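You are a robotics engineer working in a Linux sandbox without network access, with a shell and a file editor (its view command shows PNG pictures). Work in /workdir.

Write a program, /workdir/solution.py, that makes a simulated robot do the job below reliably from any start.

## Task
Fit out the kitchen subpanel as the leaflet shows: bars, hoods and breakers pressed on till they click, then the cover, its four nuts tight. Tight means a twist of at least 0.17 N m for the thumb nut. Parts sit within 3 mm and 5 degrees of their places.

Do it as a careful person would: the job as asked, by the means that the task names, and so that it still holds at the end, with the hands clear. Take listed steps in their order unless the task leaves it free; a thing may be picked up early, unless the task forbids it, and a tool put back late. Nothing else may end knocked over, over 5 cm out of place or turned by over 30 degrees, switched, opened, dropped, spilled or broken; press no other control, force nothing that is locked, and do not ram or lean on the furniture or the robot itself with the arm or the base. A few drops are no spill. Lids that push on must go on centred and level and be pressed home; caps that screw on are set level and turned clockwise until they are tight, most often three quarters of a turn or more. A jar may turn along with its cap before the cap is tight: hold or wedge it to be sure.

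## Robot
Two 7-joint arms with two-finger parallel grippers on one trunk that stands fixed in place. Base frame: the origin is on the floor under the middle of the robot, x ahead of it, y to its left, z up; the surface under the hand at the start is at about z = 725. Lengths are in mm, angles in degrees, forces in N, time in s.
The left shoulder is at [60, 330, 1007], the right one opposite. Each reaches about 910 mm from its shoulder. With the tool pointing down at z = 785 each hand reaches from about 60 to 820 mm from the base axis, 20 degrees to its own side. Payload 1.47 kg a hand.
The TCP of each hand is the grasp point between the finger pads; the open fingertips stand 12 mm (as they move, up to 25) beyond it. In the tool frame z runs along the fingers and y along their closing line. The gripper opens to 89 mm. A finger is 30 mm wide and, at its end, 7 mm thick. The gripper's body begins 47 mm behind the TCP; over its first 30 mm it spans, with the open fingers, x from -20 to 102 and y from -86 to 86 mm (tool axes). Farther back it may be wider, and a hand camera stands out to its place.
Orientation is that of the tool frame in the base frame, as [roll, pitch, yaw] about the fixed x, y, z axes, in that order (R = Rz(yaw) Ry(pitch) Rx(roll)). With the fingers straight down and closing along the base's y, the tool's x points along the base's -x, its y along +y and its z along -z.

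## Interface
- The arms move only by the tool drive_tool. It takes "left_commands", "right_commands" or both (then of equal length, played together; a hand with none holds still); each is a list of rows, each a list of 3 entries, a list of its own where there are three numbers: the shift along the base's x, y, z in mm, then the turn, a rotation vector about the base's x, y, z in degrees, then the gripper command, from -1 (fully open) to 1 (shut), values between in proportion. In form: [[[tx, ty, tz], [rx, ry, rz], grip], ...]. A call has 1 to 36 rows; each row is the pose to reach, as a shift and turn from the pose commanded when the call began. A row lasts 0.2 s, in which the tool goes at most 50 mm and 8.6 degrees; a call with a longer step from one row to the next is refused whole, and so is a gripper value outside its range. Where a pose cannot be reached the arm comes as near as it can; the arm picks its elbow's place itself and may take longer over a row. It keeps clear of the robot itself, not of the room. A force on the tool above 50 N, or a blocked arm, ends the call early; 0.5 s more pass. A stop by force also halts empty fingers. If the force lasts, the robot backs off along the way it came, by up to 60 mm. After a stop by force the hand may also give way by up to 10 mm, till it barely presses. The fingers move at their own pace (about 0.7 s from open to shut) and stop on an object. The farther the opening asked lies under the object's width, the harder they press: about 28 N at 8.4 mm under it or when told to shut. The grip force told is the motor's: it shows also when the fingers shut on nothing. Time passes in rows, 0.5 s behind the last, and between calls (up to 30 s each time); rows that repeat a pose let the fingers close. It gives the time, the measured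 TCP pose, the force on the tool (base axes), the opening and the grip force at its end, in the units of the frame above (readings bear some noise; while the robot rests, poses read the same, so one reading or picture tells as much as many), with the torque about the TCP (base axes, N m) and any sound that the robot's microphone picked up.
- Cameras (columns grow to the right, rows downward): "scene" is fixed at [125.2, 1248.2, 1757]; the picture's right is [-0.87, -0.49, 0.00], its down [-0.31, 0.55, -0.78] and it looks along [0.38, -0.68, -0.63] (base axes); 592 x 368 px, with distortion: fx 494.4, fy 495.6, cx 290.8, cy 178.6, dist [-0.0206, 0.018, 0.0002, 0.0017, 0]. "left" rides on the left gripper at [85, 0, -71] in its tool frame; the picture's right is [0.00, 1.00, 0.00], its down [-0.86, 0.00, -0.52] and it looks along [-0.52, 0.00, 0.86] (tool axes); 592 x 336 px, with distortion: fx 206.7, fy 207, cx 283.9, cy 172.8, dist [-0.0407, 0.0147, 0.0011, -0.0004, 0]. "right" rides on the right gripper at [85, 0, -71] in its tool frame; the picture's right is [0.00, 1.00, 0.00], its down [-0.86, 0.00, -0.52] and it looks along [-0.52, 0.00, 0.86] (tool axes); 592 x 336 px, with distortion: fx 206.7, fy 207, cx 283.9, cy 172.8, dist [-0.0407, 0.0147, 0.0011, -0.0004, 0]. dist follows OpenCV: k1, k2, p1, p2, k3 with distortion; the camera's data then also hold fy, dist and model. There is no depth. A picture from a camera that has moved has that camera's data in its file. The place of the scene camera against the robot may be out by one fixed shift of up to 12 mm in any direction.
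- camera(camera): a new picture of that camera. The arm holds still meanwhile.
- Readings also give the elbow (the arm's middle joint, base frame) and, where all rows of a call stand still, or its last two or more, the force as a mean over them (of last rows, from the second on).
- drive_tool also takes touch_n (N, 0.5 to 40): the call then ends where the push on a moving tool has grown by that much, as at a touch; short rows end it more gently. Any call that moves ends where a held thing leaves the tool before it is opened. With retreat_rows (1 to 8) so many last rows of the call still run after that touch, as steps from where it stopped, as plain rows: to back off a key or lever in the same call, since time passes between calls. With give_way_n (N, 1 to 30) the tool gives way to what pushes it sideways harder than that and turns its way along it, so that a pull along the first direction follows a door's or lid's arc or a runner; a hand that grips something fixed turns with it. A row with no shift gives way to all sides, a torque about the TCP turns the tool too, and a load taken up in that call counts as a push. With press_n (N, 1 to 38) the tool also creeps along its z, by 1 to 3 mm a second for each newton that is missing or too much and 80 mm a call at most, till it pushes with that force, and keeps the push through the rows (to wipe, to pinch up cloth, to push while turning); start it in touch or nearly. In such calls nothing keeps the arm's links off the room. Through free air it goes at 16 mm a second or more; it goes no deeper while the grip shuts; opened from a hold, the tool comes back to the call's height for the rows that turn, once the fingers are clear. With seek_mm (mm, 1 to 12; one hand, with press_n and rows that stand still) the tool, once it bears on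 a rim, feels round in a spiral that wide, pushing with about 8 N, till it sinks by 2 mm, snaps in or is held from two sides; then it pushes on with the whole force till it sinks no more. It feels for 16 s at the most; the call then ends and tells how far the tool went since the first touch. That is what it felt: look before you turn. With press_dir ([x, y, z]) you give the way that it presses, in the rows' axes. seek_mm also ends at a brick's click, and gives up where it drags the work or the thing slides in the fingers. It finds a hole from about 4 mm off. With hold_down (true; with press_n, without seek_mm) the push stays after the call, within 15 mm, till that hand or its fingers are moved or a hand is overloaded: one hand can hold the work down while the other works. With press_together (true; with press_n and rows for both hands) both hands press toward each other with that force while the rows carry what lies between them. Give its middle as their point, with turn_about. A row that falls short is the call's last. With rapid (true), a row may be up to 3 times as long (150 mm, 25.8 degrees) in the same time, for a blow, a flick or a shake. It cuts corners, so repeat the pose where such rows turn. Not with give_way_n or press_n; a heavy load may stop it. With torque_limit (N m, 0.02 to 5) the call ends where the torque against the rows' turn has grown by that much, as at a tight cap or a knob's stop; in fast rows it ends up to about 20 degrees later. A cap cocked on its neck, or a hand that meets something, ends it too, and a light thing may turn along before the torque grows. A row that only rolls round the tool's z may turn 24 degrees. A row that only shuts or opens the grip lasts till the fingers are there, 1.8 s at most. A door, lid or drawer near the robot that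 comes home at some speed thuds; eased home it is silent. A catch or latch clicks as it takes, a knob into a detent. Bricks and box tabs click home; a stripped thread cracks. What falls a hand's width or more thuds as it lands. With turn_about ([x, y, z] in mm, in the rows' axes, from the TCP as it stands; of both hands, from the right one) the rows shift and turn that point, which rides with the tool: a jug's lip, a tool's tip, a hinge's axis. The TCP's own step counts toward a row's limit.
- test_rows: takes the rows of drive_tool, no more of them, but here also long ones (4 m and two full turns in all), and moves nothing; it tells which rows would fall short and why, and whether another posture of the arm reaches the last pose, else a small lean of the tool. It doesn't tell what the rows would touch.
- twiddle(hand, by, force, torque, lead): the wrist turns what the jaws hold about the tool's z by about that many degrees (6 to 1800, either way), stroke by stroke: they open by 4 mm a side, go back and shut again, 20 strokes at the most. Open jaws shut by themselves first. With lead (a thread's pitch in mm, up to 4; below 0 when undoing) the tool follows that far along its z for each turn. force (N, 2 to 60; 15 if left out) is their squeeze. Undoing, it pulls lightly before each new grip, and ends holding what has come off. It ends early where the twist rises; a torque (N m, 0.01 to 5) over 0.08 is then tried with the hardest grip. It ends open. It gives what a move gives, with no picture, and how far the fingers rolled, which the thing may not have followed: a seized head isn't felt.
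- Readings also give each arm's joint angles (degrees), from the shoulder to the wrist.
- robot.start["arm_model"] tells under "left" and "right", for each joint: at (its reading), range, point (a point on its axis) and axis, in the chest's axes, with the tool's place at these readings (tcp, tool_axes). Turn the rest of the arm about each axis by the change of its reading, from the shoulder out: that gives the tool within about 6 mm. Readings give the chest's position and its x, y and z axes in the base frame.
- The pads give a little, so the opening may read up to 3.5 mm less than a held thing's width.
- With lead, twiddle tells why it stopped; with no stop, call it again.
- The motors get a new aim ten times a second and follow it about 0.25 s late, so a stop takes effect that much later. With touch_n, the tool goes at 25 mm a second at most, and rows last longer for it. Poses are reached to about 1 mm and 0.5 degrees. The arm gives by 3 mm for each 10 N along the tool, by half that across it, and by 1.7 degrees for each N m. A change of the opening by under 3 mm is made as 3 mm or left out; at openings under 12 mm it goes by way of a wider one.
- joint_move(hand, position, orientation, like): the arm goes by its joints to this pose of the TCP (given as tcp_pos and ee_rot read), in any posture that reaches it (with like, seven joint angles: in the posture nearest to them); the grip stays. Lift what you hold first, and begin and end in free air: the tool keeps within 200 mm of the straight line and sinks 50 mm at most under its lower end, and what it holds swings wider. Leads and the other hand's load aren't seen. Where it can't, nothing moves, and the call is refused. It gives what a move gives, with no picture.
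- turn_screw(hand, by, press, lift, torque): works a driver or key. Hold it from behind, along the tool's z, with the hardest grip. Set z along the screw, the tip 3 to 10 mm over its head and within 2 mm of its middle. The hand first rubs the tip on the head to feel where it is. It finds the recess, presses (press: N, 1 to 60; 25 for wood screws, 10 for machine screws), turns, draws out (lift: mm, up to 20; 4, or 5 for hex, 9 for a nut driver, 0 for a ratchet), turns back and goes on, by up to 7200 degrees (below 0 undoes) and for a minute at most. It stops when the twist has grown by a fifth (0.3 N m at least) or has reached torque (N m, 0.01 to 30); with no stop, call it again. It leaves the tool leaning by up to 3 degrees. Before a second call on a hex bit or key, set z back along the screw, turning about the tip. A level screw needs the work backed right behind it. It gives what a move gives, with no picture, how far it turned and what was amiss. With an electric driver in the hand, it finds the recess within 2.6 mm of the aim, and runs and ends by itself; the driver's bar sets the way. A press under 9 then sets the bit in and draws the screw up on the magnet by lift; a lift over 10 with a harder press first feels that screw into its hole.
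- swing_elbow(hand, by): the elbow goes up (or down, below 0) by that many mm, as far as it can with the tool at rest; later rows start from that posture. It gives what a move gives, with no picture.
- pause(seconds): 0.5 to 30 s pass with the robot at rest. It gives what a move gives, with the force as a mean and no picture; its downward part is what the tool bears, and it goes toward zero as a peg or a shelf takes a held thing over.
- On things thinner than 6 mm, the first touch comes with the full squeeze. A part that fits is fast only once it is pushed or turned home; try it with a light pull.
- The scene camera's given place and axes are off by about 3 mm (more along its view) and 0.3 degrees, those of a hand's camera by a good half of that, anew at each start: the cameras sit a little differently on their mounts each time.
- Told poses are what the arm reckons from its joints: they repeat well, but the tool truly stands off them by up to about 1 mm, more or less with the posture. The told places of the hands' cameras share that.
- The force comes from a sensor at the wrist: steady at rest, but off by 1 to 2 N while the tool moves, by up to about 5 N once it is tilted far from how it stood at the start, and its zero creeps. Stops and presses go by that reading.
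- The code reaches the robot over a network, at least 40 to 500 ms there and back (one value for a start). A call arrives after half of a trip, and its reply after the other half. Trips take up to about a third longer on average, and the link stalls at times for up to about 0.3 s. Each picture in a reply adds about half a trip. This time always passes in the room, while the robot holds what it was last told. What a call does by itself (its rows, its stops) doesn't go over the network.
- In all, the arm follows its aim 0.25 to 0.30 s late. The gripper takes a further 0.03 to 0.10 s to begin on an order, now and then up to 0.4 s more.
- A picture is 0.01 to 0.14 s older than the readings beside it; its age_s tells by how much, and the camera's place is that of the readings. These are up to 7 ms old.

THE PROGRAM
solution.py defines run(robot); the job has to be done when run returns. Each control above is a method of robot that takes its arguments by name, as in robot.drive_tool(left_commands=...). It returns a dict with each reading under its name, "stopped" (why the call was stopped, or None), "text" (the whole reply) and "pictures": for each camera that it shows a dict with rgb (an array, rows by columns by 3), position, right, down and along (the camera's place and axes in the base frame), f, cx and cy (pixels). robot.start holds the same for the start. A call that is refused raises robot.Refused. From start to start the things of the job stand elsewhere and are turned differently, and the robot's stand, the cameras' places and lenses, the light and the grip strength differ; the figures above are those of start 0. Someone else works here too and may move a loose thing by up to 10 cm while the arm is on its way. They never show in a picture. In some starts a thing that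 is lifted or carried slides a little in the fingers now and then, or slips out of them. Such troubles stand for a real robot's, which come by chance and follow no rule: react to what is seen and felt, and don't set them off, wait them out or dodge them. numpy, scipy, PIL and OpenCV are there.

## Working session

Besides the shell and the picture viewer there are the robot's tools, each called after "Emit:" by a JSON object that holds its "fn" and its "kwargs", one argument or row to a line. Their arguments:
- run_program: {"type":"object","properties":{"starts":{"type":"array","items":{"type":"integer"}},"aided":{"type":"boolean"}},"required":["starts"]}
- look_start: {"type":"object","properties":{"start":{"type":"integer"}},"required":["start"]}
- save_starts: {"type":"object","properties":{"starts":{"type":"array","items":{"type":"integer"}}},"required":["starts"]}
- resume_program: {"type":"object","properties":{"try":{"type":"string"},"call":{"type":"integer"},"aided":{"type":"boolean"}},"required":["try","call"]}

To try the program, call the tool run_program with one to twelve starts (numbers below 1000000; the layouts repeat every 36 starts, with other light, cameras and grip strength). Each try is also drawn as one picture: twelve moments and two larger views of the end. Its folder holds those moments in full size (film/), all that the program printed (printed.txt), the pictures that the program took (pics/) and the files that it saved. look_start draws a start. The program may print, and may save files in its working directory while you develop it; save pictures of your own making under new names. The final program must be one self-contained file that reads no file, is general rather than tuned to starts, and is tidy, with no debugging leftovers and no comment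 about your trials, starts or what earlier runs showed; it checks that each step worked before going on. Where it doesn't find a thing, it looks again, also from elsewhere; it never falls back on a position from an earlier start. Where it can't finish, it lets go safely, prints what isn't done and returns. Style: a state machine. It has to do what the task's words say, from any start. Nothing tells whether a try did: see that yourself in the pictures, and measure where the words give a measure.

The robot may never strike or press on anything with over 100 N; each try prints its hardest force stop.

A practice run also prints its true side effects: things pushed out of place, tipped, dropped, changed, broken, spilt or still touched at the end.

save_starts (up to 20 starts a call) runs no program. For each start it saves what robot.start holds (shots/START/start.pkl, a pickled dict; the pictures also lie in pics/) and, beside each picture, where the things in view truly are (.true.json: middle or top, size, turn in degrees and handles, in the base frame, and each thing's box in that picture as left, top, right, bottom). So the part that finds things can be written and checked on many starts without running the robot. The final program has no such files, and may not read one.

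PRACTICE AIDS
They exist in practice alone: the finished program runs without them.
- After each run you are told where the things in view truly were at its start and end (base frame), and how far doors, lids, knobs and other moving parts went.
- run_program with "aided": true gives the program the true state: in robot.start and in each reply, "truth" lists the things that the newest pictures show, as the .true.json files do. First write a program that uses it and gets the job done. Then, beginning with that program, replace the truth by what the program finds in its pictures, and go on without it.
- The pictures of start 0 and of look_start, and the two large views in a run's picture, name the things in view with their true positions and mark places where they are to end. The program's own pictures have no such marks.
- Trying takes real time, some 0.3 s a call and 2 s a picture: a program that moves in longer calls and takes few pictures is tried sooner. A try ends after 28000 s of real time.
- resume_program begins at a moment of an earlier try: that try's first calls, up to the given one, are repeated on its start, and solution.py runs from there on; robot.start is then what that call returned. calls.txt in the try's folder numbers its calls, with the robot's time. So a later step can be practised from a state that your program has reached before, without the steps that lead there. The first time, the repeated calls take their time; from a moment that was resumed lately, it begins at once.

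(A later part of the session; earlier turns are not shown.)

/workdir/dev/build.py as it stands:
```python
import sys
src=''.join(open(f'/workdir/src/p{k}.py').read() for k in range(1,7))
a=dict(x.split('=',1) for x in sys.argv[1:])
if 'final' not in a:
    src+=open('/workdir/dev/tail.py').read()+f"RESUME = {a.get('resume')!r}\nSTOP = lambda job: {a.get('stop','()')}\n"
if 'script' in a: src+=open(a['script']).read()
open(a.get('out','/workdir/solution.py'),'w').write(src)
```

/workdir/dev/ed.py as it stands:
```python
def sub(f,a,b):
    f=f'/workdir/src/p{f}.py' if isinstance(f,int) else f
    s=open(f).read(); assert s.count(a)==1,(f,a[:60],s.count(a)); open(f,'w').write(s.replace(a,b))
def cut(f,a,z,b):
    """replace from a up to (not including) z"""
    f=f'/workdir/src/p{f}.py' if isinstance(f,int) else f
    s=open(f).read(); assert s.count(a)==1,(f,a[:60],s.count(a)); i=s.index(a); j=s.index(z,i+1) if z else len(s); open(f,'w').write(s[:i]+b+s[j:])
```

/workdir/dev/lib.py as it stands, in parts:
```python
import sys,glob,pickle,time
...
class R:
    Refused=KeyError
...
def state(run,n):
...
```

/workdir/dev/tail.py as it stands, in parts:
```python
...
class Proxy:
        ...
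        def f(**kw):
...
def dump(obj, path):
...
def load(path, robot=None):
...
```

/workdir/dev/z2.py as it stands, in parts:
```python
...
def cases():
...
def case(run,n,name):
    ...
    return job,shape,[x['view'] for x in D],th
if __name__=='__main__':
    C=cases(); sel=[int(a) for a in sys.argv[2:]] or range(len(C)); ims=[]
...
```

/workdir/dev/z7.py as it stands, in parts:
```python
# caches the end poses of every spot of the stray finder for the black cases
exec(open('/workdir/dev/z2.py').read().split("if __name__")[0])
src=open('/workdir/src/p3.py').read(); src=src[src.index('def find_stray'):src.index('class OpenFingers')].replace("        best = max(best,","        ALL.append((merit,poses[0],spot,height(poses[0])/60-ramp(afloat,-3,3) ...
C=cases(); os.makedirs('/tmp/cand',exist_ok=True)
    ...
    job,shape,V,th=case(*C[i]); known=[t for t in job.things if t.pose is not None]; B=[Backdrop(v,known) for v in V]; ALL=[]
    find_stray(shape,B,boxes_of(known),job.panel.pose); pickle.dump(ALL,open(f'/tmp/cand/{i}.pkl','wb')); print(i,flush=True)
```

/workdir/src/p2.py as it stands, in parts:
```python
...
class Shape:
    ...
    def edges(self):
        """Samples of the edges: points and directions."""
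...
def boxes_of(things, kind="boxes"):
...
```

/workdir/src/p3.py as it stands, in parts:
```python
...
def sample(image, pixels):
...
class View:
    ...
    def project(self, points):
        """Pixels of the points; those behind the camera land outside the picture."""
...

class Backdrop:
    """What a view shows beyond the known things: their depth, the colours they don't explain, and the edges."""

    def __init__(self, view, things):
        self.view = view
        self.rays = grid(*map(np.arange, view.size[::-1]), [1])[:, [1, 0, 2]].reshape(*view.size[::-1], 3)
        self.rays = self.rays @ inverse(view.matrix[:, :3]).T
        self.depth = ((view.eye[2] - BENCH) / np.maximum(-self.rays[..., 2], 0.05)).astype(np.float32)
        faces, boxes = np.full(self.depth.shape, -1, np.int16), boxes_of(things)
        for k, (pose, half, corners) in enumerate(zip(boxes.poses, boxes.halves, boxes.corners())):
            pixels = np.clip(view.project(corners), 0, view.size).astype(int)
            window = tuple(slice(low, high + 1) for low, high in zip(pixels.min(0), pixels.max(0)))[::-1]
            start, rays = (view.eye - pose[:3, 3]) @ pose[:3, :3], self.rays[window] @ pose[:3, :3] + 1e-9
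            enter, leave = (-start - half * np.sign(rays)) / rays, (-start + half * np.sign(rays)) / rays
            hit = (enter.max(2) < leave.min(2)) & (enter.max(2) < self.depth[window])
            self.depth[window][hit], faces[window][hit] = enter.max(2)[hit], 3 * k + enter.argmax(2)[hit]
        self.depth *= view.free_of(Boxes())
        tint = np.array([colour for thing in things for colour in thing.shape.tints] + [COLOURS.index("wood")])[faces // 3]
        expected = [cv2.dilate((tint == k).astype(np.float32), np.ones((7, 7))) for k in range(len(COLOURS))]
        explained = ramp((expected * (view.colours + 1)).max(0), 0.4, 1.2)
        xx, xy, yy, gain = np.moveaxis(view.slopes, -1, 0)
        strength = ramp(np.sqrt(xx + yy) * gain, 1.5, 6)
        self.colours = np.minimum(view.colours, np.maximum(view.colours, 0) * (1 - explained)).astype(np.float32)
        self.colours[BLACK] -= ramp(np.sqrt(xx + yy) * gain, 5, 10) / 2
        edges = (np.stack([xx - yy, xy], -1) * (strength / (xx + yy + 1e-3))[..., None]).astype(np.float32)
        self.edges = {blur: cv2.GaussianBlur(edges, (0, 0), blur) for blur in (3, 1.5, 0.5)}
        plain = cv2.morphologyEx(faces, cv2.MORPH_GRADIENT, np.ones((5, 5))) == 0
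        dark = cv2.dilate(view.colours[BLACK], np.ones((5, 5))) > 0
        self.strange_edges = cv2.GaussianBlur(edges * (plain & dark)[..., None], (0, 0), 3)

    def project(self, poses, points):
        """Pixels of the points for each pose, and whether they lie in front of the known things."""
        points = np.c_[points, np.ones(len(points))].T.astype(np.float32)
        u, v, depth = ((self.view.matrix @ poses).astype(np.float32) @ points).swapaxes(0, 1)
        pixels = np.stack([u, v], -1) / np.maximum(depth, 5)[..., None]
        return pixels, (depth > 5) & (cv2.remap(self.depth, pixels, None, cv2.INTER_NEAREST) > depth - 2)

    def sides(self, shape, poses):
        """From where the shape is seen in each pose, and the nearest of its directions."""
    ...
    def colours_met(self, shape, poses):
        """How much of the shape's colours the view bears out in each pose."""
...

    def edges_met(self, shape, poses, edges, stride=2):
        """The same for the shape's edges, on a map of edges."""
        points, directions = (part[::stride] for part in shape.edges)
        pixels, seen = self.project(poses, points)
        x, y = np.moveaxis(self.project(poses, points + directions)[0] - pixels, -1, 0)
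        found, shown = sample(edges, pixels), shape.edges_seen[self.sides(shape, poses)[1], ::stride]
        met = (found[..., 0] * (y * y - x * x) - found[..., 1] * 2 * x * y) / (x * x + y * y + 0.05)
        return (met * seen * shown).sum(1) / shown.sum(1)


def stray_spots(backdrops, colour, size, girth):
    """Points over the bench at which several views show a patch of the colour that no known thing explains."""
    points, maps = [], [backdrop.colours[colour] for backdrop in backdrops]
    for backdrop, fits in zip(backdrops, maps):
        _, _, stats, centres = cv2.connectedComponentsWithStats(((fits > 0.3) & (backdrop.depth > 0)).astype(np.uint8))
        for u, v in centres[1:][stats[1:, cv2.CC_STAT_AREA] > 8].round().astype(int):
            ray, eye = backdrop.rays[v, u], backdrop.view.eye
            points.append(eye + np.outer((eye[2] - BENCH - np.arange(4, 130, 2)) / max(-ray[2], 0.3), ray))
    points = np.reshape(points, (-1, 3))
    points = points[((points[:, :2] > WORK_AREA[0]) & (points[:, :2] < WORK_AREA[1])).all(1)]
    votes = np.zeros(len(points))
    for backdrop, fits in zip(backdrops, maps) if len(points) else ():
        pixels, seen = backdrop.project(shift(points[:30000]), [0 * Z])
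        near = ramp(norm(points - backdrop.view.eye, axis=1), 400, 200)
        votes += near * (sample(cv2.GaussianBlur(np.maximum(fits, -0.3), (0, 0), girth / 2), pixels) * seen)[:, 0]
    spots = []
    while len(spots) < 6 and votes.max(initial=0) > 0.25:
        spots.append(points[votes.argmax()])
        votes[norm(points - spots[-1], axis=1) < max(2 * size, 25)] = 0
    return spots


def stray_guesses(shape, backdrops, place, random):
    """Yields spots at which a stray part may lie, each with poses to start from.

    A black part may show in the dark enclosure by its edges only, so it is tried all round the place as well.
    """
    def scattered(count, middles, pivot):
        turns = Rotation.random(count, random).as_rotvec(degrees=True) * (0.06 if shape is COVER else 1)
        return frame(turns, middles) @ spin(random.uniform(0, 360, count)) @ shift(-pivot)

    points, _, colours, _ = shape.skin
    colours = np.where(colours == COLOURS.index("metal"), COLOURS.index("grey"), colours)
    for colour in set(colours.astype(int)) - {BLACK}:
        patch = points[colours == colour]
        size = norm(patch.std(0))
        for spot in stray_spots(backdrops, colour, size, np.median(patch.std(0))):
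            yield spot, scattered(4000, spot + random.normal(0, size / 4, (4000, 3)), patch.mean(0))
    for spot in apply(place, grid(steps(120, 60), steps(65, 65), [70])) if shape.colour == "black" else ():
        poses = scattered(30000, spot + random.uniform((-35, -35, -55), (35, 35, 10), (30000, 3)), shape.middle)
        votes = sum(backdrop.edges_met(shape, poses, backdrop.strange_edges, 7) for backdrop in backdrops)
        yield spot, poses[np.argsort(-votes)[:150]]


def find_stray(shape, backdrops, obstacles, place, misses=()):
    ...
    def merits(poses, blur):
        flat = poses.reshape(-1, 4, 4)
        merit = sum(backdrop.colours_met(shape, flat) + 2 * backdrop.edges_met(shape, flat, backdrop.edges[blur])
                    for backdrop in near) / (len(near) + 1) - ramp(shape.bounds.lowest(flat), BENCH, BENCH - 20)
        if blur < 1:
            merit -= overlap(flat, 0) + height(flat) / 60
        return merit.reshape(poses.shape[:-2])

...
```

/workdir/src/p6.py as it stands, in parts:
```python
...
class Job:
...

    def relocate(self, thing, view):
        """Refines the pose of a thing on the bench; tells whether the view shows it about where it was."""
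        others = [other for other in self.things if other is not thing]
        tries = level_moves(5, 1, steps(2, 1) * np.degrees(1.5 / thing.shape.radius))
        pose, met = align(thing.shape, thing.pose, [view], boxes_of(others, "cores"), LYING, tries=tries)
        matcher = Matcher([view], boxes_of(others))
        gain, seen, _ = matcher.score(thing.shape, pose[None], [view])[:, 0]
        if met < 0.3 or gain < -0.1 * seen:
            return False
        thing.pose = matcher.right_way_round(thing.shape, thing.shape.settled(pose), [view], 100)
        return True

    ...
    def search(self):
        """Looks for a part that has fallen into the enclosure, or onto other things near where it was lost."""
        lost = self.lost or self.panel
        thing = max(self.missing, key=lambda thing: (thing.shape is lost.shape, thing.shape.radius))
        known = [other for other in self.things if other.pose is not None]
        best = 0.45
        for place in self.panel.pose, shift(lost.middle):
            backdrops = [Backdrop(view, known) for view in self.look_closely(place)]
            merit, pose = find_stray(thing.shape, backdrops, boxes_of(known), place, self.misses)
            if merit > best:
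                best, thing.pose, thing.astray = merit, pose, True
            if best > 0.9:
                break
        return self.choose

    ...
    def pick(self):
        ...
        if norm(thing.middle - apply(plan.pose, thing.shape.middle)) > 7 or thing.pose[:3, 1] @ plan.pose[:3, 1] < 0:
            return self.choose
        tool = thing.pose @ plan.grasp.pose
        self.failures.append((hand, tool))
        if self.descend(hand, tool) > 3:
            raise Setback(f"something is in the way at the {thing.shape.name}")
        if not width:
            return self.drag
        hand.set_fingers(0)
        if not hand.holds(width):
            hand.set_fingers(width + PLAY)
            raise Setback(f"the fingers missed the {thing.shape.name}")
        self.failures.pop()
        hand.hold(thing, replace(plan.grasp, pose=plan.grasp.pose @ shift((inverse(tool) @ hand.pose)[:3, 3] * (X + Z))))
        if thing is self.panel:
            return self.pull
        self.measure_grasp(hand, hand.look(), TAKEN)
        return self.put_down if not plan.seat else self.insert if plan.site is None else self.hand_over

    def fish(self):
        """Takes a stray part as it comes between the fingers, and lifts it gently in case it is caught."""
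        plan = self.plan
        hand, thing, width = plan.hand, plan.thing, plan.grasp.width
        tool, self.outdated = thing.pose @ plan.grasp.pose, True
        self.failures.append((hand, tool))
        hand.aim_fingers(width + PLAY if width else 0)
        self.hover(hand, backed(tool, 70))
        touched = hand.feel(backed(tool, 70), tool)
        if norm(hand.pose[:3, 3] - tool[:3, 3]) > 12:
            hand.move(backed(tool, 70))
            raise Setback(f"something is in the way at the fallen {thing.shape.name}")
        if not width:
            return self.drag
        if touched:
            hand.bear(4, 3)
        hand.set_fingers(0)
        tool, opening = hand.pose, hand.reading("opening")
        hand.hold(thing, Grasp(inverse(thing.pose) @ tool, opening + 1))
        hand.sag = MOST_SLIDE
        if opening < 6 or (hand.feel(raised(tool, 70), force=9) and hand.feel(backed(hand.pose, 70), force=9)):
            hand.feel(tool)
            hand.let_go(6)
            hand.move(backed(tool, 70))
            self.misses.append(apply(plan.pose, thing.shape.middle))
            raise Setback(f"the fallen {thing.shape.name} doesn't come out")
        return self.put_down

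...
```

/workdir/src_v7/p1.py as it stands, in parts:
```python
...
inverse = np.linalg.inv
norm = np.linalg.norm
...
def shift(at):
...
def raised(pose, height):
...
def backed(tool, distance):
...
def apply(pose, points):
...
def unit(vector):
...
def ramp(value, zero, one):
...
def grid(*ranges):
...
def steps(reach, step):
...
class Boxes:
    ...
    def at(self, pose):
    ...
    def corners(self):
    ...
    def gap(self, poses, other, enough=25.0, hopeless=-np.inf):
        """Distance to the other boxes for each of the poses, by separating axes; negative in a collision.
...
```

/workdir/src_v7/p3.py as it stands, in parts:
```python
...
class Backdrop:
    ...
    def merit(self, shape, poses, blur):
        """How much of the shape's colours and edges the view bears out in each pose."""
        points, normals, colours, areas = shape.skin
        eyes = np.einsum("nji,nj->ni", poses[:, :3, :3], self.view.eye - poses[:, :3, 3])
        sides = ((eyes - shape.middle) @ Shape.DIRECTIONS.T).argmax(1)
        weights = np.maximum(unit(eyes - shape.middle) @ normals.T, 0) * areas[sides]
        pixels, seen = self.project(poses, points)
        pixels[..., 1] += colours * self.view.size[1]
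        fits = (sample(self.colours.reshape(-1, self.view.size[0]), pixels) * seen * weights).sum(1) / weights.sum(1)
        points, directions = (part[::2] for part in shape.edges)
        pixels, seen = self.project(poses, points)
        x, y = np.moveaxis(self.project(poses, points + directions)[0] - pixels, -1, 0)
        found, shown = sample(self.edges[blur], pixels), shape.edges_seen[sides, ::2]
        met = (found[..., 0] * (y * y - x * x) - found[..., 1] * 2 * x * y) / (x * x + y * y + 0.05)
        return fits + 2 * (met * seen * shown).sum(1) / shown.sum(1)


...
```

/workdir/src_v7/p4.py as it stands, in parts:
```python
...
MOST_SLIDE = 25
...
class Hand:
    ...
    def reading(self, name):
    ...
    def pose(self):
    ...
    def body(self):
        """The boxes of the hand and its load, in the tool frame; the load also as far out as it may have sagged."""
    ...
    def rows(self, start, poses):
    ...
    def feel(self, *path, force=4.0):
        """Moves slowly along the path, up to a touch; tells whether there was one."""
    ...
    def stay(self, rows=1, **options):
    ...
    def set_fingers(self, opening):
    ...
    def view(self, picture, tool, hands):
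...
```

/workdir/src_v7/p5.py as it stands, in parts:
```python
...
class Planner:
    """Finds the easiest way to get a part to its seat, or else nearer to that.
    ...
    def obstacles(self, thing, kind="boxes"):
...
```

```bash
cd /workdir && cat /tmp/a.txt /tmp/b.txt | tr '\n' ' '; cat > dev/z8.py <<'EOF'
# features of the cached candidates
exec(open('/workdir/dev/z2.py').read().split("if __name__")[0])
src=open('/workdir/src/p3.py').read(); src=src[src.index('class Backdrop'):src.index('def stray_spots')].replace("        plain = cv2","        self.faces=faces; self.raw=edges; self.strength=strength\n        plain = cv2"); exec(src)
C=cases(); OUT={}
for i in map(int,sys.argv[1:]):
    job,shape,V,th=case(*C[i]); known=[t for t in job.things if t.pose is not None]; B=[Backdrop(v,known) for v in V]
    ALL=pickle.load(open(f'/tmp/cand/{i}.pkl','rb')); P=np.array([a[1] for a in ALL]); rows=[]
    F=[]
    for b in B:
        plain=cv2.morphologyEx(b.faces,cv2.MORPH_GRADIENT,np.ones((5,5)))==0
        im=np.random.default_rng(0).uniform(0,1,(2000,3)).astype(np.float32)[b.faces]; im=cv2.GaussianBlur(im,(0,0),1)
        dx,dy=cv2.Sobel(im,cv2.CV_32F,1,0),cv2.Sobel(im,cv2.CV_32F,0,1)
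        K=np.stack([(dx*dx-dy*dy).sum(2),2*(dx*dy).sum(2)],-1); K=cv2.GaussianBlur(K,(0,0),1.2); K=K/(norm(K,axis=2,keepdims=True)+0.05)
        expl=np.clip((K*b.raw).sum(2),0,None)   # strength of the edge that a known outline explains
        ori=b.raw*(1-ramp(expl/(b.strength+1e-3),0.3,0.8))[...,None]
        inner=np.zeros(len(P))
        points,normals,colours,areas=b.sides and shape.skin; eyes,sides=b.sides(shape,P); w=np.maximum(eyes@normals.T,0)*areas[sides]*(colours==0)
        px,seen=b.project(P,shape.middle+(points-shape.middle)*0.9)
        F.append([b.colours_met(shape,P),b.edges_met(shape,P,b.edges[0.5]),b.edges_met(shape,P,cv2.GaussianBlur(b.raw*plain[...,None],(0,0),.5)),b.edges_met(shape,P,cv2.GaussianBlur(ori.astype(np.float32),(0,0),.5)),
                  (sample(expl.astype(np.float32),px)*seen*w).sum(1)/(w.sum(1)+1e-3),(sample(b.strength.astype(np.float32),px)*seen*w).sum(1)/(w.sum(1)+1e-3),(seen*w).sum(1)/(w.sum(1)+1e-3)])
    F=np.array(F)
    for k,(m,p,spot,extra) in enumerate(ALL):
        near=[j for j,b in enumerate(B) if b.project(shift([spot]),[0*Z])[1].all()]; near=sorted(near,key=lambda j:norm(B[j].view.eye-spot))[:5]
        c=apply(p,shape.middle); T=[t for t in th if t['tilt']>1 or len(th)==1] or th
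        d=min([norm(c-t['centre']) for t in T],default=-1)
        rows.append([d,m,*(F[near,:,k].sum(0)/(len(near)+1)),*c])
    pickle.dump(np.array(rows),open(f'/tmp/cand/f{i}.pkl','wb'))
EOF
sleep 240; cat /tmp/a.txt /tmp/b.txt | tr '\n' ' '
```

```text
94 95 110 0 5 7 13 15 16 18 19 21 25 26 29 32 41 58 60 70 72 75 77 78 82 84 87 88 96 99 107 109 94 95 110 0 5 7 13 15 16 18 19 21 25 26 29 32 39 41 58 60 70 72 75 77 78 82 84 87 88 96 99 107 109 111 
```

```bash
cd /workdir; export OMP_NUM_THREADS=1 OPENBLAS_NUM_THREADS=1; (python3 dev/z8.py 94 95 110 0 5 7 13 15 16 18 19 21 25 26 29 32 39 > /tmp/a.txt 2>&1) & python3 dev/z8.py 41 58 60 70 72 75 77 78 82 84 87 88 96 99 107 109 111 > /tmp/b.txt 2>&1; wait; cat /tmp/a.txt /tmp/b.txt | tail; cat > dev/z9.py <<'EOF'
import pickle,glob,numpy as np
np.set_printoptions(precision=2,suppress=True,linewidth=200)
D={int(f.split('/f')[-1][:-4]):pickle.load(open(f,'rb')) for f in glob.glob('/tmp/cand/f*.pkl')}
print('d m col edge plain ori expl str seen')
for i in sorted(D):
    r=D[i]
    if i==29: r[:,0]=np.linalg.norm(r[:,-3:]-(629,154,783),axis=1)
    t=r[(r[:,0]<13)&(r[:,0]>=0)]; f=r[(r[:,0]>30)|(r[:,0]<0)]
    print(i,t[t[:,1].argmax(),:9] if len(t) else None,f[f[:,1].argmax(),:9])
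EOF
python3 dev/z9.py
```

```text
d m col edge plain ori expl str seen
0 [2.35 0.78 0.01 0.38 0.32 0.35 0.03 0.4  0.69] [80.12  0.71 -0.05  0.38  0.03  0.02  0.04  0.22  0.75]
5 [0.88 0.88 0.17 0.37 0.26 0.32 0.01 0.12 0.79] [205.13   0.61  -0.09   0.35   0.14   0.04   0.06   0.21   0.75]
7 [0.71 0.7  0.03 0.35 0.25 0.32 0.02 0.14 0.67] [129.59   0.71  -0.04   0.38   0.03   0.03   0.03   0.15   0.75]
13 [0.47 1.02 0.15 0.46 0.33 0.4  0.03 0.29 0.81] [99.1   0.38 -0.05  0.22  0.2   0.2   0.05  0.18  0.71]
15 [1.28 0.91 0.01 0.45 0.35 0.43 0.01 0.12 0.82] [140.86   0.55  -0.1    0.33   0.14   0.07   0.07   0.21   0.79]
16 [1.01 0.84 0.11 0.48 0.34 0.43 0.01 0.12 0.75] [166.17   0.59  -0.14   0.37   0.26   0.13   0.06   0.23   0.75]
18 [ 1.43  0.75 -0.02  0.4   0.32  0.38  0.01  0.09  0.83] [151.61   0.65  -0.07   0.36   0.27   0.1    0.01   0.19   0.75]
19 [0.62 0.8  0.07 0.41 0.3  0.38 0.02 0.28 0.74] [132.2    0.39  -0.15   0.27   0.05   0.05   0.14   0.35   0.81]
21 [1.42 0.84 0.08 0.4  0.3  0.35 0.02 0.14 0.83] [75.69  0.56 -0.13  0.35  0.07  0.03  0.16  0.33  0.79]
25 [5.22 0.62 0.1  0.32 0.24 0.26 0.07 0.4  0.81] [168.54   0.43  -0.09   0.26   0.01   0.01   0.07   0.23   0.72]
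26 [1.58 0.9  0.12 0.42 0.26 0.32 0.05 0.27 0.79] [85.69  0.68 -0.05  0.37  0.05  0.03  0.03  0.23  0.75]
29 [0.29 0.77 0.12 0.36 0.18 0.28 0.07 0.36 0.59] [129.43   0.71  -0.05   0.38   0.03   0.03   0.03   0.2    0.75]
32 None [-1.    0.58 -0.08  0.33  0.04  0.03  0.05  0.21  0.79]
39 [0.64 1.05 0.07 0.52 0.35 0.45 0.02 0.24 0.83] [168.13   0.63  -0.09   0.36   0.2    0.16   0.07   0.22   0.75]
41 [0.81 0.94 0.11 0.45 0.33 0.42 0.01 0.08 0.83] [83.25  0.68 -0.06  0.37  0.03  0.03  0.05  0.18  0.75]
58 [0.24 0.77 0.1  0.33 0.21 0.3  0.02 0.14 0.8 ] [65.46  0.51 -0.07  0.29  0.02  0.03  0.06  0.22  0.75]
60 [0.41 0.66 0.02 0.32 0.28 0.29 0.   0.08 0.67] [81.83  0.71 -0.06  0.39  0.04  0.04  0.03  0.18  0.75]
70 [1.05 0.93 0.08 0.45 0.29 0.37 0.07 0.33 0.8 ] [80.6   0.38 -0.09  0.23  0.13  0.11  0.06  0.23  0.76]
72 [1.67 0.86 0.06 0.42 0.28 0.36 0.07 0.42 0.79] [175.97   0.49  -0.14   0.32   0.06   0.02   0.16   0.34   0.83]
75 [ 2.34  0.72 -0.    0.37  0.28  0.34  0.05  0.27  0.73] [154.77   0.74  -0.05   0.4    0.06   0.06   0.03   0.14   0.75]
77 [0.95 1.1  0.09 0.51 0.36 0.4  0.05 0.35 0.81] [127.42   0.49  -0.19   0.38   0.28   0.27   0.13   0.28   0.75]
78 [1.5  0.8  0.1  0.35 0.31 0.34 0.01 0.06 0.75] [65.6   0.66 -0.08  0.37  0.06 -0.01  0.14  0.32  0.75]
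82 [2.95 0.93 0.02 0.45 0.24 0.33 0.01 0.12 0.79] [117.06   0.72  -0.04   0.38   0.03   0.03   0.07   0.2    0.75]
84 [0.53 1.17 0.23 0.5  0.4  0.45 0.02 0.2  0.82] [131.28   0.7   -0.05   0.38   0.06   0.01   0.16   0.24   0.75]
87 [2.   0.75 0.   0.38 0.28 0.34 0.03 0.23 0.78] [194.62   0.63  -0.08   0.35   0.01  -0.     0.16   0.31   0.75]
88 [2.2  0.74 0.04 0.35 0.26 0.32 0.02 0.18 0.75] [218.01   0.59  -0.07   0.33   0.01   0.01   0.06   0.22   0.78]
94 [ 4.28  0.51 -0.07  0.29  0.28  0.29  0.    0.15  0.8 ] [111.83   0.6   -0.06   0.33   0.    -0.01   0.13   0.21   0.75]
95 [ 5.32  0.55 -0.08  0.31  0.28  0.3   0.01  0.15  0.8 ] [96.85  0.52 -0.04  0.29  0.    0.    0.04  0.17  0.74]
96 [ 2.77  0.67 -0.    0.33  0.14  0.19  0.01  0.04  0.76] [83.64  0.68 -0.04  0.36  0.02  0.01  0.06  0.24  0.75]
99 [0.28 1.15 0.22 0.49 0.38 0.45 0.02 0.21 0.82] [183.42   0.67  -0.04   0.36   0.02   0.02   0.04   0.12   0.75]
107 [10.67  0.06  0.12  0.29  0.15  0.17  0.08  0.48  0.83] [117.81   0.58  -0.2    0.39   0.02   0.     0.14   0.33   0.75]
109 [ 1.93  0.81 -0.02  0.42  0.3   0.36  0.03  0.14  0.7 ] [230.33   0.54  -0.06   0.3    0.06   0.05   0.07   0.17   0.78]
110 [ 1.51  0.8  -0.03  0.43  0.29  0.34  0.02  0.13  0.71] [254.08   0.51  -0.06   0.29   0.02   0.02   0.09   0.24   0.82]
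111 None [77.82  0.56 -0.06  0.31  0.02  0.02  0.06  0.18  0.78]
```

```bash
cd /workdir && PYTHONPATH=dev python3 - <<'EOF'
from ed import *
cut(3,'''        edges = (np.stack([xx - yy, xy], -1)''','''    def project(self, poses, points):''','''        ways = np.stack([xx - yy, xy], -1) / (xx + yy + 1e-3)[..., None]
        edges = ways * (strength * (1 - 0.9 * ramp((ways * self.outlines(faces)).sum(2), 0.3, 0.8)))[..., None]
        self.edges = {blur: cv2.GaussianBlur(edges.astype(np.float32), (0, 0), blur) for blur in (3, 1.5, 0.5)}

    @staticmethod
    def outlines(faces):
        """The borders between the numbered faces, as vectors at twice their angle."""
        shades = np.random.default_rng(0).random((faces.max() + 2, 3), np.float32)
        dx, dy = (cv2.Sobel(cv2.GaussianBlur(shades[faces], (0, 0), 1), cv2.CV_32F, *order) for order in ((1, 0), (0, 1)))
        ways = cv2.GaussianBlur(np.stack([dx * dx - dy * dy, 2 * dx * dy], -1).sum(2), (0, 0), 1.2)
        return ways / (norm(ways, axis=2, keepdims=True) + 0.05)

''')
sub(3,'"""What a view shows beyond the known things: their depth, the colours they don\'t explain, and the edges."""','"""What a view shows beyond the known things: their depth, and the colours and edges that they don\'t explain."""')
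sub(3,'''    def edges_met(self, shape, poses, edges, stride=2):
        """The same for the shape's edges, on a map of edges."""''','''    def edges_met(self, shape, poses, blur, stride=2):
        """The same for the shape's edges."""''')
sub(3,"found, shown = sample(edges, pixels),","found, shown = sample(self.edges[blur], pixels),")
sub(3,"backdrop.edges_met(shape, poses, backdrop.strange_edges, 7)","backdrop.edges_met(shape, poses, 3, 7)")
sub(3,"backdrop.edges_met(shape, flat, backdrop.edges[blur])","backdrop.edges_met(shape, flat, blur)")
EOF
export OMP_NUM_THREADS=1 OPENBLAS_NUM_THREADS=1; (python3 dev/z2.py new1 $(seq 0 2 113) > /tmp/n1.txt 2>&1) & (python3 dev/z2.py new2 $(seq 1 2 113) > /tmp/n2.txt 2>&1); wait; sort -n /tmp/n[12].txt > /tmp/stray_new.txt; echo done
```

```text
Still running in the background as job /tmp/bash_jobs.1000/b1c4cd4a7791 (pid 13641).
```

```bash
cd /workdir && cat > dev/z10.py <<'EOF'
exec(open('/workdir/dev/lib.py').read())
job=load(glob.glob('/workdir/runs/030_start64/j04*_fish.pkl')[0],R())[0]; p=job.plan; t=p.thing
L=inverse(job.panel.pose)@t.pose; print(L); print(t.shape.boxes.at(L).corners().reshape(len(t.shape.boxes.poses),8,3).round()[:3])
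ob=boxes_of([job.panel])
for d in [(0,0,1),(0,.3,1),(0,-.3,1),(.3,0,1),(-.3,0,1),(-.3,.3,1),(0,.6,1),(-.6,0,1),(0,1,1)]:
    v=job.panel.pose[:3,:3]@unit(np.array(d,float)); print(d,t.shape.boxes.gap(shift(np.outer(np.arange(0,61,5),v))@t.pose,ob))
EOF
OMP_NUM_THREADS=1 python3 dev/z10.py; wc -l /tmp/n[12].txt
```

```text
[[  1.    0.2  -0.1 145.7]
 [ -0.   -0.7  -0.7 -18.3]
 [ -0.2   0.7  -0.7  74. ]
 [  0.    0.    0.    1. ]]
[[[128.   7.  49.]
  [121. -27.  19.]
  [140. -44. 104.]
  [133. -78.  74.]
  [152.   7.  44.]
  [145. -27.  14.]
  [164. -44.  99.]
  [157. -78.  69.]]

 [[123. -38.  31.]
  [122. -46.  23.]
  [130. -67.  62.]
  [129. -76.  55.]
  [148. -38.  25.]
  [146. -46.  17.]
  [155. -67.  57.]
  [153. -76.  49.]]

 [[130. -55.  31.]
  [129. -62.  25.]
  [131. -61.  37.]
  [130. -67.  31.]
  [142. -55.  28.]
  [140. -62.  22.]
  [143. -61.  34.]
  [142. -67.  28.]]]
(0, 0, 1) [ 0.   1.  -1.5 -1.5  1.7  5.1  7.3  7.3  7.4 10.6 11.6 12.7 13.8]
(0, 0.3, 1) [ 0.   1.9  1.4  2.8  5.   6.   7.   8.1  9.1 10.1 11.2 12.2 13.3]
(0, -0.3, 1) [ 0.   0.2 -4.2 -5.2 -3.  -0.8  1.1 -2.8 -2.2  0.3  3.4  3.6  5.8]
(0.3, 0, 1) [ 0.   0.5 -1.5 -1.5 -0.7 -1.  -1.4 -1.7 -2.1 -2.5 -2.8  1.5  6.5]
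(-0.3, 0, 1) [ 0.   1.4 -1.5 -1.5  1.2  4.4  7.7  7.3  7.3  9.5 12.8 16.  18.7]
(-0.3, 0.3, 1) [ 0.   2.4  1.3  2.6  4.7  8.9 13.  16.9 18.3 19.7 21.6 25.  25. ]
(0, 0.6, 1) [ 0.   1.8  2.7  3.6  4.5  5.4  6.4  7.3  8.2  9.2 10.1 11.  12. ]
(-0.6, 0, 1) [ 0.   1.9 -0.8 -1.5 -0.2  2.7  5.6  8.6 10.2 12.7 15.2 18.3 15.7]
(0, 1, 1) [ 0.   1.6  2.4  3.1  3.9  4.6  5.4  6.2  6.9  7.7  8.5  9.2 10. ]
  41 /tmp/n1.txt
  30 /tmp/n2.txt
  71 total
```

```bash
cd /workdir && PYTHONPATH=dev python3 - <<'EOF'
from ed import *
sub(6,'''        hand.sag = MOST_SLIDE
        if opening < 6 or (hand.feel(raised(tool, 70), force=9) and hand.feel(backed(hand.pose, 70), force=9)):
''','''        if opening < 6 or not self.work_loose(hand):
''')
sub(6,'''    def relocate(self, thing, view):''','''    def work_loose(self, hand):
        """Lifts a load gently from among other things, trying the freest ways first; tells whether it came."""
        ways = 70 * unit(grid(steps(1, 0.5), steps(1, 0.5), [1.2]))
        paths = shift(np.linspace(ways / 12, ways, 12)) @ hand.pose
        gaps = hand.body.gap(paths, boxes_of(thing for thing in self.things if thing is not hand.load), 4)
        ways = ways[np.argsort(-gaps.reshape(12, -1).min(0) - ways[:, 2] / 8)]
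        hand.sag = MOST_SLIDE
        return any(not hand.feel(shift(way) @ hand.pose, force=9) for way in (ways[0], -70 * hand.pose[:3, 2], *ways[1:4]))

    def relocate(self, thing, view):''')
EOF
sleep 420; wc -l /tmp/n[12].txt
```

```text
  55 /tmp/n1.txt
  49 /tmp/n2.txt
 104 total
```

```bash
cd /workdir && PYTHONPATH=dev python3 - <<'EOF'
from ed import *
sub(6,'''        gaps = hand.body.gap(paths, boxes_of(thing for thing in self.things if thing is not hand.load), 4)
        ways = ways[np.argsort(-gaps.reshape(12, -1).min(0) - ways[:, 2] / 8)]
''','''        gaps = hand.body.gap(paths, Planner(self).obstacles(hand.load), 4).reshape(12, -1)
        ways = ways[np.argsort(-gaps.min(0) - gaps.mean(0) - ways[:, 2] / 8)]
''')
EOF
while pgrep -f "dev/z2.py" >/dev/null; do sleep 5; done; sort -n /tmp/n[12].txt > /tmp/stray_new.txt; python3 - <<'EOF'
import re,numpy as np
def rd(f):
    D={}
    for l in open(f):
        i=int(l.split()[0]); m=re.search(r' m (\S+) (\d+)s \[(.*?)\] tilt (\S+) (\S+)',l)
        D[i]=(l.split()[3][:4],)+((float(m[1]),np.linalg.norm(np.array(m[3].split(),float)),m[4],m[5],m[2]) if m else (0,999,'','',''))
    return D
o,n=rd('/tmp/stray_old.txt'),rd('/tmp/stray_new.txt')
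print(' | '.join(f"{i} {n[i][0]} {o[i][1]:.2f}/{o[i][2]:.0f}>{n[i][1]:.2f}/{n[i][2]:.0f}" for i in sorted(n)))
EOF
```

```text
0 sing 0.81/2>0.76/3 | 1 grou 1.16/226>1.16/225 | 2 neut 1.11/2>1.02/3 | 3 grou 1.68/2>1.61/2 | 4 hood 1.11/2>0.96/1 | 5 doub 0.88/1>0.78/1 | 6 hood 1.63/1>1.56/1 | 7 sing 0.70/1>0.63/1 | 8 neut 1.84/1>1.58/2 | 9 grou 1.49/1>1.35/1 | 10 neut 0.76/1>0.76/8 | 11 grou 1.45/1>1.46/1 | 12 hood 1.95/1>1.50/2 | 13 doub 0.98/1>0.91/1 | 14 hood 1.43/2>1.38/2 | 15 sing 0.92/1>0.89/1 | 16 doub 0.83/1>0.77/1 | 17 hood 1.62/1>1.40/2 | 18 sing 0.74/2>0.73/1 | 19 doub 0.80/1>0.75/1 | 20 hood 0.70/1>0.60/1 | 21 sing 0.81/2>0.76/2 | 22 neut 1.46/1075>1.47/1072 | 23 hood 1.57/1>1.54/1 | 24 nut 1.14/1137>1.06/1136 | 25 doub 0.62/5>0.52/5 | 26 sing 0.90/1>0.71/2 | 27 nut 1.41/1062>1.27/1056 | 28 nut 0.00/999>0.00/999 | 29 sing 0.77/1016>0.64/1017 | 30 grou 1.55/1028>1.55/1028 | 31 grou 1.55/1028>1.64/1029 | 32 sing 0.00/999>0.41/1068 | 33 neut 1.27/1>1.28/1 | 34 neut 1.21/3>1.15/2 | 35 neut 1.75/2>1.53/2 | 36 neut 1.78/1>1.53/2 | 37 grou 0.91/3>0.90/3 | 38 hood 1.41/1>1.41/1 | 39 doub 1.03/0>0.92/1 | 40 grou 1.60/1>1.51/1 | 41 sing 0.94/1>0.89/1 | 42 hood 1.62/3>1.43/3 | 43 hood 1.64/2>1.58/2 | 44 grou 1.43/2>1.39/2 | 45 neut 1.01/13>0.85/13 | 46 grou 1.58/1>1.38/1 | 47 grou 2.14/1>1.81/1 | 48 hood 1.45/1>1.28/1 | 49 cove 1.02/1>1.00/1 | 50 cove 1.13/1>0.88/1 | 51 hood 1.80/1>1.71/0 | 52 hood 0.89/1008>0.86/1008 | 53 grou 1.41/1>1.26/1 | 54 neut 0.62/60>0.39/7 | 55 grou 1.45/1>1.35/2 | 56 hood 1.61/1>1.37/1 | 57 hood 1.51/1>1.44/1 | 58 doub 0.77/0>0.71/0 | 59 grou 1.36/1>1.03/1 | 60 sing 0.65/1>0.60/1 | 61 cove 1.45/2>1.34/2 | 62 cove 1.44/2>1.33/2 | 63 nut 1.67/864>1.64/865 | 64 hood 1.71/3>1.51/1 | 65 hood 1.73/1>1.53/1 | 66 grou 1.67/1>1.64/1 | 67 neut 1.00/3>0.97/1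 | 68 grou 1.67/1>1.65/1 | 69 hood 1.26/1>1.16/1 | 70 doub 0.93/1>0.78/1 | 71 grou 1.17/2>1.09/2 | 72 sing 0.86/2>0.76/2 | 73 grou 0.24/1030>0.13/1009 | 74 grou 0.24/143>0.14/168 | 75 sing 0.72/2>0.67/2 | 76 nut 1.66/2>1.63/2 | 77 doub 1.10/1>0.93/1 | 78 sing 0.80/1>0.75/1 | 79 cove 1.37/1074>1.33/1074 | 80 nut 0.14/981>0.10/979 | 81 nut 1.54/1>1.52/1 | 82 sing 0.93/3>0.69/3 | 83 nut 0.00/999>0.00/999 | 84 sing 1.16/1>1.10/0 | 85 cove 1.40/1138>1.38/1139 | 86 nut 1.28/1>1.24/1 | 87 sing 0.75/2>0.68/2 | 88 sing 0.74/3>0.69/2 | 89 nut 1.92/1024>1.91/1024 | 90 grou 1.36/1>1.09/1 | 91 grou 1.14/0>1.00/0 | 92 cove 1.19/1>1.08/1 | 93 nut 0.00/999>0.00/999 | 94 sing 0.03/68>0.46/6 | 95 sing 0.00/999>0.50/2 | 96 sing 0.67/3>0.39/3 | 97 cove 1.09/2>0.99/3 | 98 nut 1.79/1067>1.79/1067 | 99 sing 1.14/0>1.06/1 | 100 cove 1.07/1>0.96/1 | 101 nut 0.00/999>0.00/999 | 102 grou 1.10/0>1.16/1 | 103 nut 1.79/1065>1.69/1064 | 104 grou 1.32/1>1.23/1 | 105 cove 1.17/1>0.92/1 | 106 nut 1.79/1>1.79/1 | 107 doub 0.52/18>0.44/18 | 108 nut 1.96/1>1.87/1 | 109 sing 0.75/2>0.71/2 | 110 sing 0.05/64>0.66/2 | 111 sing 0.49/1>0.52/0 | 112 cove 1.27/0>1.16/1 | 113 nut 1.83/1>1.81/1
```

```bash
cd /workdir && python3 - <<'EOF'
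import cv2,numpy as np
rows={}
for name,f in (('new1','/tmp/n1.txt'),('new2','/tmp/n2.txt')):
    im=cv2.imread(f'v/{name}.jpg'); k=0
    for l in open(f):
        if 'NONE' in l: continue
        rows[int(l.split()[0])]=im[k//6*280:k//6*280+280,k%6*280:k%6*280+280]; k+=1
sel=[32,54,96,107,94,95,110,111,25,10]
cv2.imwrite('/tmp/m.png',np.vstack([np.hstack([rows[i] for i in sel[j:j+5]]) for j in (0,5)]))
EOF
grep -E "^(32|54|96|107|94) " /tmp/stray_new.txt
```

```text
32 25117 586 single b m 0.41 62s [732.3  36.3 776.9] tilt 132 None gap 3.9
54 284 100 neutral  m 0.39 21s [6.4 2.2 2. ] tilt 43 0 gap 0.2
94 3048 447 single b m 0.46 56s [-0.7  4.2  3.5] tilt 172 159 gap 2.0
96 3052 595 single b m 0.39 61s [0.7 2.2 1.3] tilt 109 108 gap 0.1
107 3060 247 double b m 0.44 91s [-17.3  -0.1   5.9] tilt 15 0 gap -0.8
```

View /tmp/m.png

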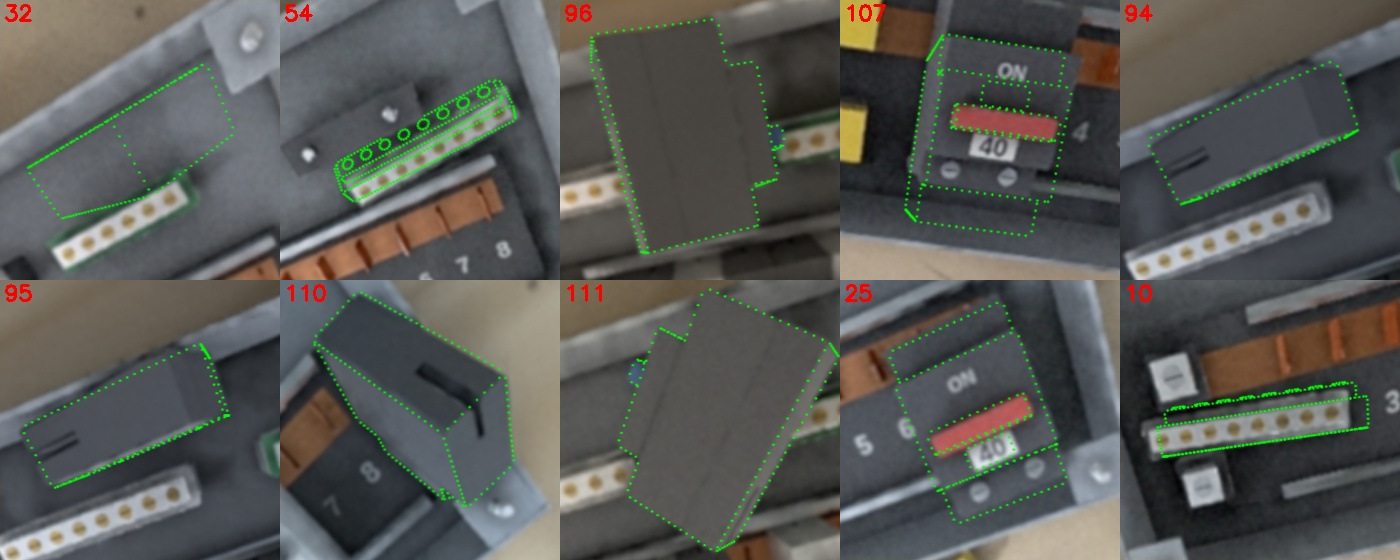

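```bash
cd /workdir && PYTHONPATH=dev python3 - <<'EOF'
from ed import *
sub(6,"        best = 0.45\n","        best = 0.35\n")
sub(6,"            if best > 0.9:","            if best > 0.8:")
EOF
ls runs/030_start64/j03[78]* runs/030_start48/j04[34]*; python3 dev/build.py resume=/workdir/runs/030_start64/j0380_search.pkl 'stop=("choose",) if not any(t.astray or t.pose is None for t in job.loose) and not job.outdated else ()'; grep -nE "^ *(379|380|381)\b" runs/030_start64/calls.txt | cut -c1-150
```

```text
runs/030_start48/j0447_search.pkl
runs/030_start64/j0380_search.pkl
379:379 749.2 s drive_tool
380:380 749.4 s camera
381:381 760.8 s drive_tool
```

Emit:
{"fn": "resume_program", "kwargs": {
  "try": "030_start64",
  "call": 380,
  "aided": true
}}

```text
start 64: the program ran to its end; ended at 903 s after 62 calls; force stops 0; side effects: none; picture: runs/031_start64/film.png
truly, at the start (base frame, mm): subpanel enclosure middle [716.0, 49.0, 764.0], turned -84.0 degrees; panel cover middle [720.0, 409.0, 739.0], turned 86.0 degrees; neutral bar middle [539.0, -274.0, 734.0], turned -4.0 degrees; ground bar middle [512.0, 287.0, 734.0], turned 101.0 degrees; lug hood middle [459.0, 55.0, 734.0], turned 79.0 degrees; lug hood middle [560.0, 131.0, 734.0], turned -136.0 degrees; double breaker middle [584.0, -383.0, 750.0], turned -45.0 degrees; ground fault breaker middle [698.0, -372.0, 737.0], turned 117.0 degrees; single breaker middle [564.0, -188.0, 758.0], turned -96.0 degrees; single breaker middle [752.0, -184.0, 737.0], turned -159.0 degrees; ground fault breaker middle [528.0, -75.0, 737.0], turned 52.0 degrees; single breaker middle [666.0, -200.0, 737.0], turned 108.0 degrees; single breaker middle [804.0, -337.0, 737.0], turned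 22.0 degrees; thumb nut middle [497.0, 133.0, 733.0], turned -164.0 degrees; thumb nut middle [558.0, 17.0, 733.0], turned -88.0 degrees; thumb nut middle [880.0, -262.0, 733.0], turned 59.0 degrees
truly, at the end (base frame, mm): subpanel enclosure middle [611.0, 50.0, 764.0], turned -84.0 degrees; panel cover middle [720.0, 409.0, 739.0], turned 86.0 degrees; neutral bar middle [658.0, 111.0, 770.0], turned 96.0 degrees; ground bar middle [671.0, -8.0, 770.0], turned 96.0 degrees; lug hood middle [540.0, 159.0, 771.0], turned -174.0 degrees; lug hood middle [588.0, 165.0, 771.0], turned 96.0 degrees; double breaker middle [571.0, 99.0, 775.0], turned -84.0 degrees; ground fault breaker middle [584.0, -15.0, 775.0], turned -83.0 degrees; single breaker middle [578.0, 36.0, 775.0], turned -84.0 degrees; single breaker middle [527.0, -245.0, 763.0], turned -75.0 degrees; ground fault breaker middle [575.0, 61.0, 775.0], turned -84.0 degrees; single breaker middle [666.0, -200.0, 737.0], turned 108.0 degrees; single breaker middle [804.0, -337.0, 737.0], turned 22.0 degrees; thumb nut middle [486.0, 405.0, 733.0], turned -155.0 degrees; thumb nut middle [467.0, -155.0, 733.0], turned -81.0 degrees; thumb nut middle [880.0, -262.0, 733.0], turned 59.0 degrees
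411 Setback in fish: the right hand fell short
left: 8 t None real 223
```

```bash
cd /workdir && grep -vE "^\[\(" runs/031_start64/log.txt | awk '/PLAN/{f=1} f' | head -24 | cut -c1-250
```

```text
PLAN single breaker right cost 13.2 w32 at [ 572.  -102.8  826.6] tilt 15 up [-0.2  0.7 -0.7] -> None [ 523.5 -250.9  820. ] tilt 15 up [-0.1  1.  -0.2]
== 407 fish real 166 cpu 114
408 t847 r drive12  [ 554.4 -106.5  893.7] F [-0.1 -0.7 -1. ] T [0.13, -0.06, 0.04] o 44.3 q [17, 10, 7, 122, -6, 33, 15] 
409 t851 r drive15 {'touch_n': 4.0} [ 572.4 -103.3  827.2] F [ 0.  -0.4 -0.7] T [0.08, -0.03, 0.02] o 44.3 q [18, 20, 5, 120, -9, 24, 17] 
410 t852 r drive1  [570.4 -97.5 828.4] F [-1.   6.3  0.1] T [0.37, 0.07, -0.1] o 25.1 q [18, 19, 6, 121, -9, 24, 17] 
411 t856 r drive15 {'touch_n': 9} [597.  -77.7 886.9] F [ 0.2 -0.6 -1.9] T [0.11, 0.01, 0.03] o 25.1 q [19, 19, 6, 110, -8, 35, 17] 
!! Setback in fish: the right hand fell short
== 411 recover real 178 cpu 114
412 t857 r drive1  [597.  -78.  887.4] F [ 0.1 -0.5 -1.9] T [0.09, -0.01, 0.03] o 25.1 q [19, 19, 6, 110, -8, 35, 17] 
413 t858 r drive3  [596.8 -78.1 934.6] F [ 0.2 -0.3 -1.7] T [0.07, 0.03, 0.02] o 25.1 q [19, 15, 7, 107, -7, 42, 15] 
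== 414 put_down real 181 cpu 114
415 t861 r drive11  [ 522.9 -245.3  937.2] F [ 0.4 -0.2 -1.8] T [-0.01, 0.06, -0.01] o 25.1 q [9, 13, 3, 103, -3, 78, -2] 
416 t868 r drive30 {'touch_n': 4.0} [ 523.1 -245.2  816. ] F [-0.1 -0.6 -0.1] T [0.05, 0.11, -0.01] o 25.1 q [11, 22, 0, 111, -3, 60, -1] stopped in row 28 (right hand): the force on the tool changed by as much as was asked; the commanded pose now li
417 t869 r drive1  [ 523.1 -245.2  816. ] F [ 0.3 -0.4 -0.2] T [0.03, 0.05, -0.02] o 37.5 q [11, 22, 0, 111, -3, 60, -1] 
418 t870 r drive3  [ 522.9 -244.4  849.5] F [ 0.4 -0.4 -0.7] T [0.02, 0.07, -0.02] o 37.5 q [11, 19, 0, 110, -3, 65, -2] 
== 418 choose real 191 cpu 114
== 418 survey real 191 cpu 114
419 t871 l joint0  [400.  579.7 940.3] F [-0.2  0.5  0. ] T [-0.07, -0.04, -0.02] o 88.7 q [-36, -7, 0, 129, 0, 57, -36] 
420 t873 r joint0  [ 398.4 -500.7  940. ] F [-0.1 -0.1 -0.7] T [0.01, -0.01, 0.01] o 37.5 q [-23, -15, -3, 137, 0, 57, -26] 
421 t875 r drive6  [ 416.5 -329.4  944.7] F [ 0.  -0.4 -0.5] T [0.09, -0.04, 0.04] o 88.7 q [-7, -42, 10, 168, 15, 23, -10] 
423 t878 r drive8  [ 665.3 -330.3  944.7] F [-0.1 -0.1 -0.8] T [0.05, -0.07, 0.01] o 88.7 q [-14, 10, 14, 120, -6, 18, 4] 
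425 t880 r drive8  [664.5 -79.4 946.2] F [ 0.2 -0.4 -0.7] T [0.09, -0.03, 0.03] o 88.7 q [13, 20, 13, 104, -34, 31, 50] 
427 t883 r drive8  [415.1 -80.  944.1] F [ 0.5 -0.3 -0.6] T [0.08, 0.01, 0.02] o 88.7 q [22, -19, 17, 148, -29, 28, 63] 
429 t886 r drive12  [ 399.7 -500.5  940.8] F [-0.1  0.  -0.9] T [0.01, -0.01, 0.0] o 88.7 q [16, -20, -40, 137, -15, 59, -13] 
```

```bash
cd /workdir && PYTHONPATH=dev python3 - <<'EOF'
from ed import *
sub(6,'''        hand.set_fingers(0)
        tool, opening = hand.pose, hand.reading("opening")
''','''        hand.set_fingers(0)
        hand.stay(4, give_way_n=1)
        tool, opening = hand.pose, hand.reading("opening")
''')
EOF
python3 dev/build.py resume=/workdir/runs/030_start48/j0447_search.pkl 'stop=("choose",) if not any(t.astray or t.pose is None for t in job.loose) and not job.outdated else ()'
```

```text
(no output)
```

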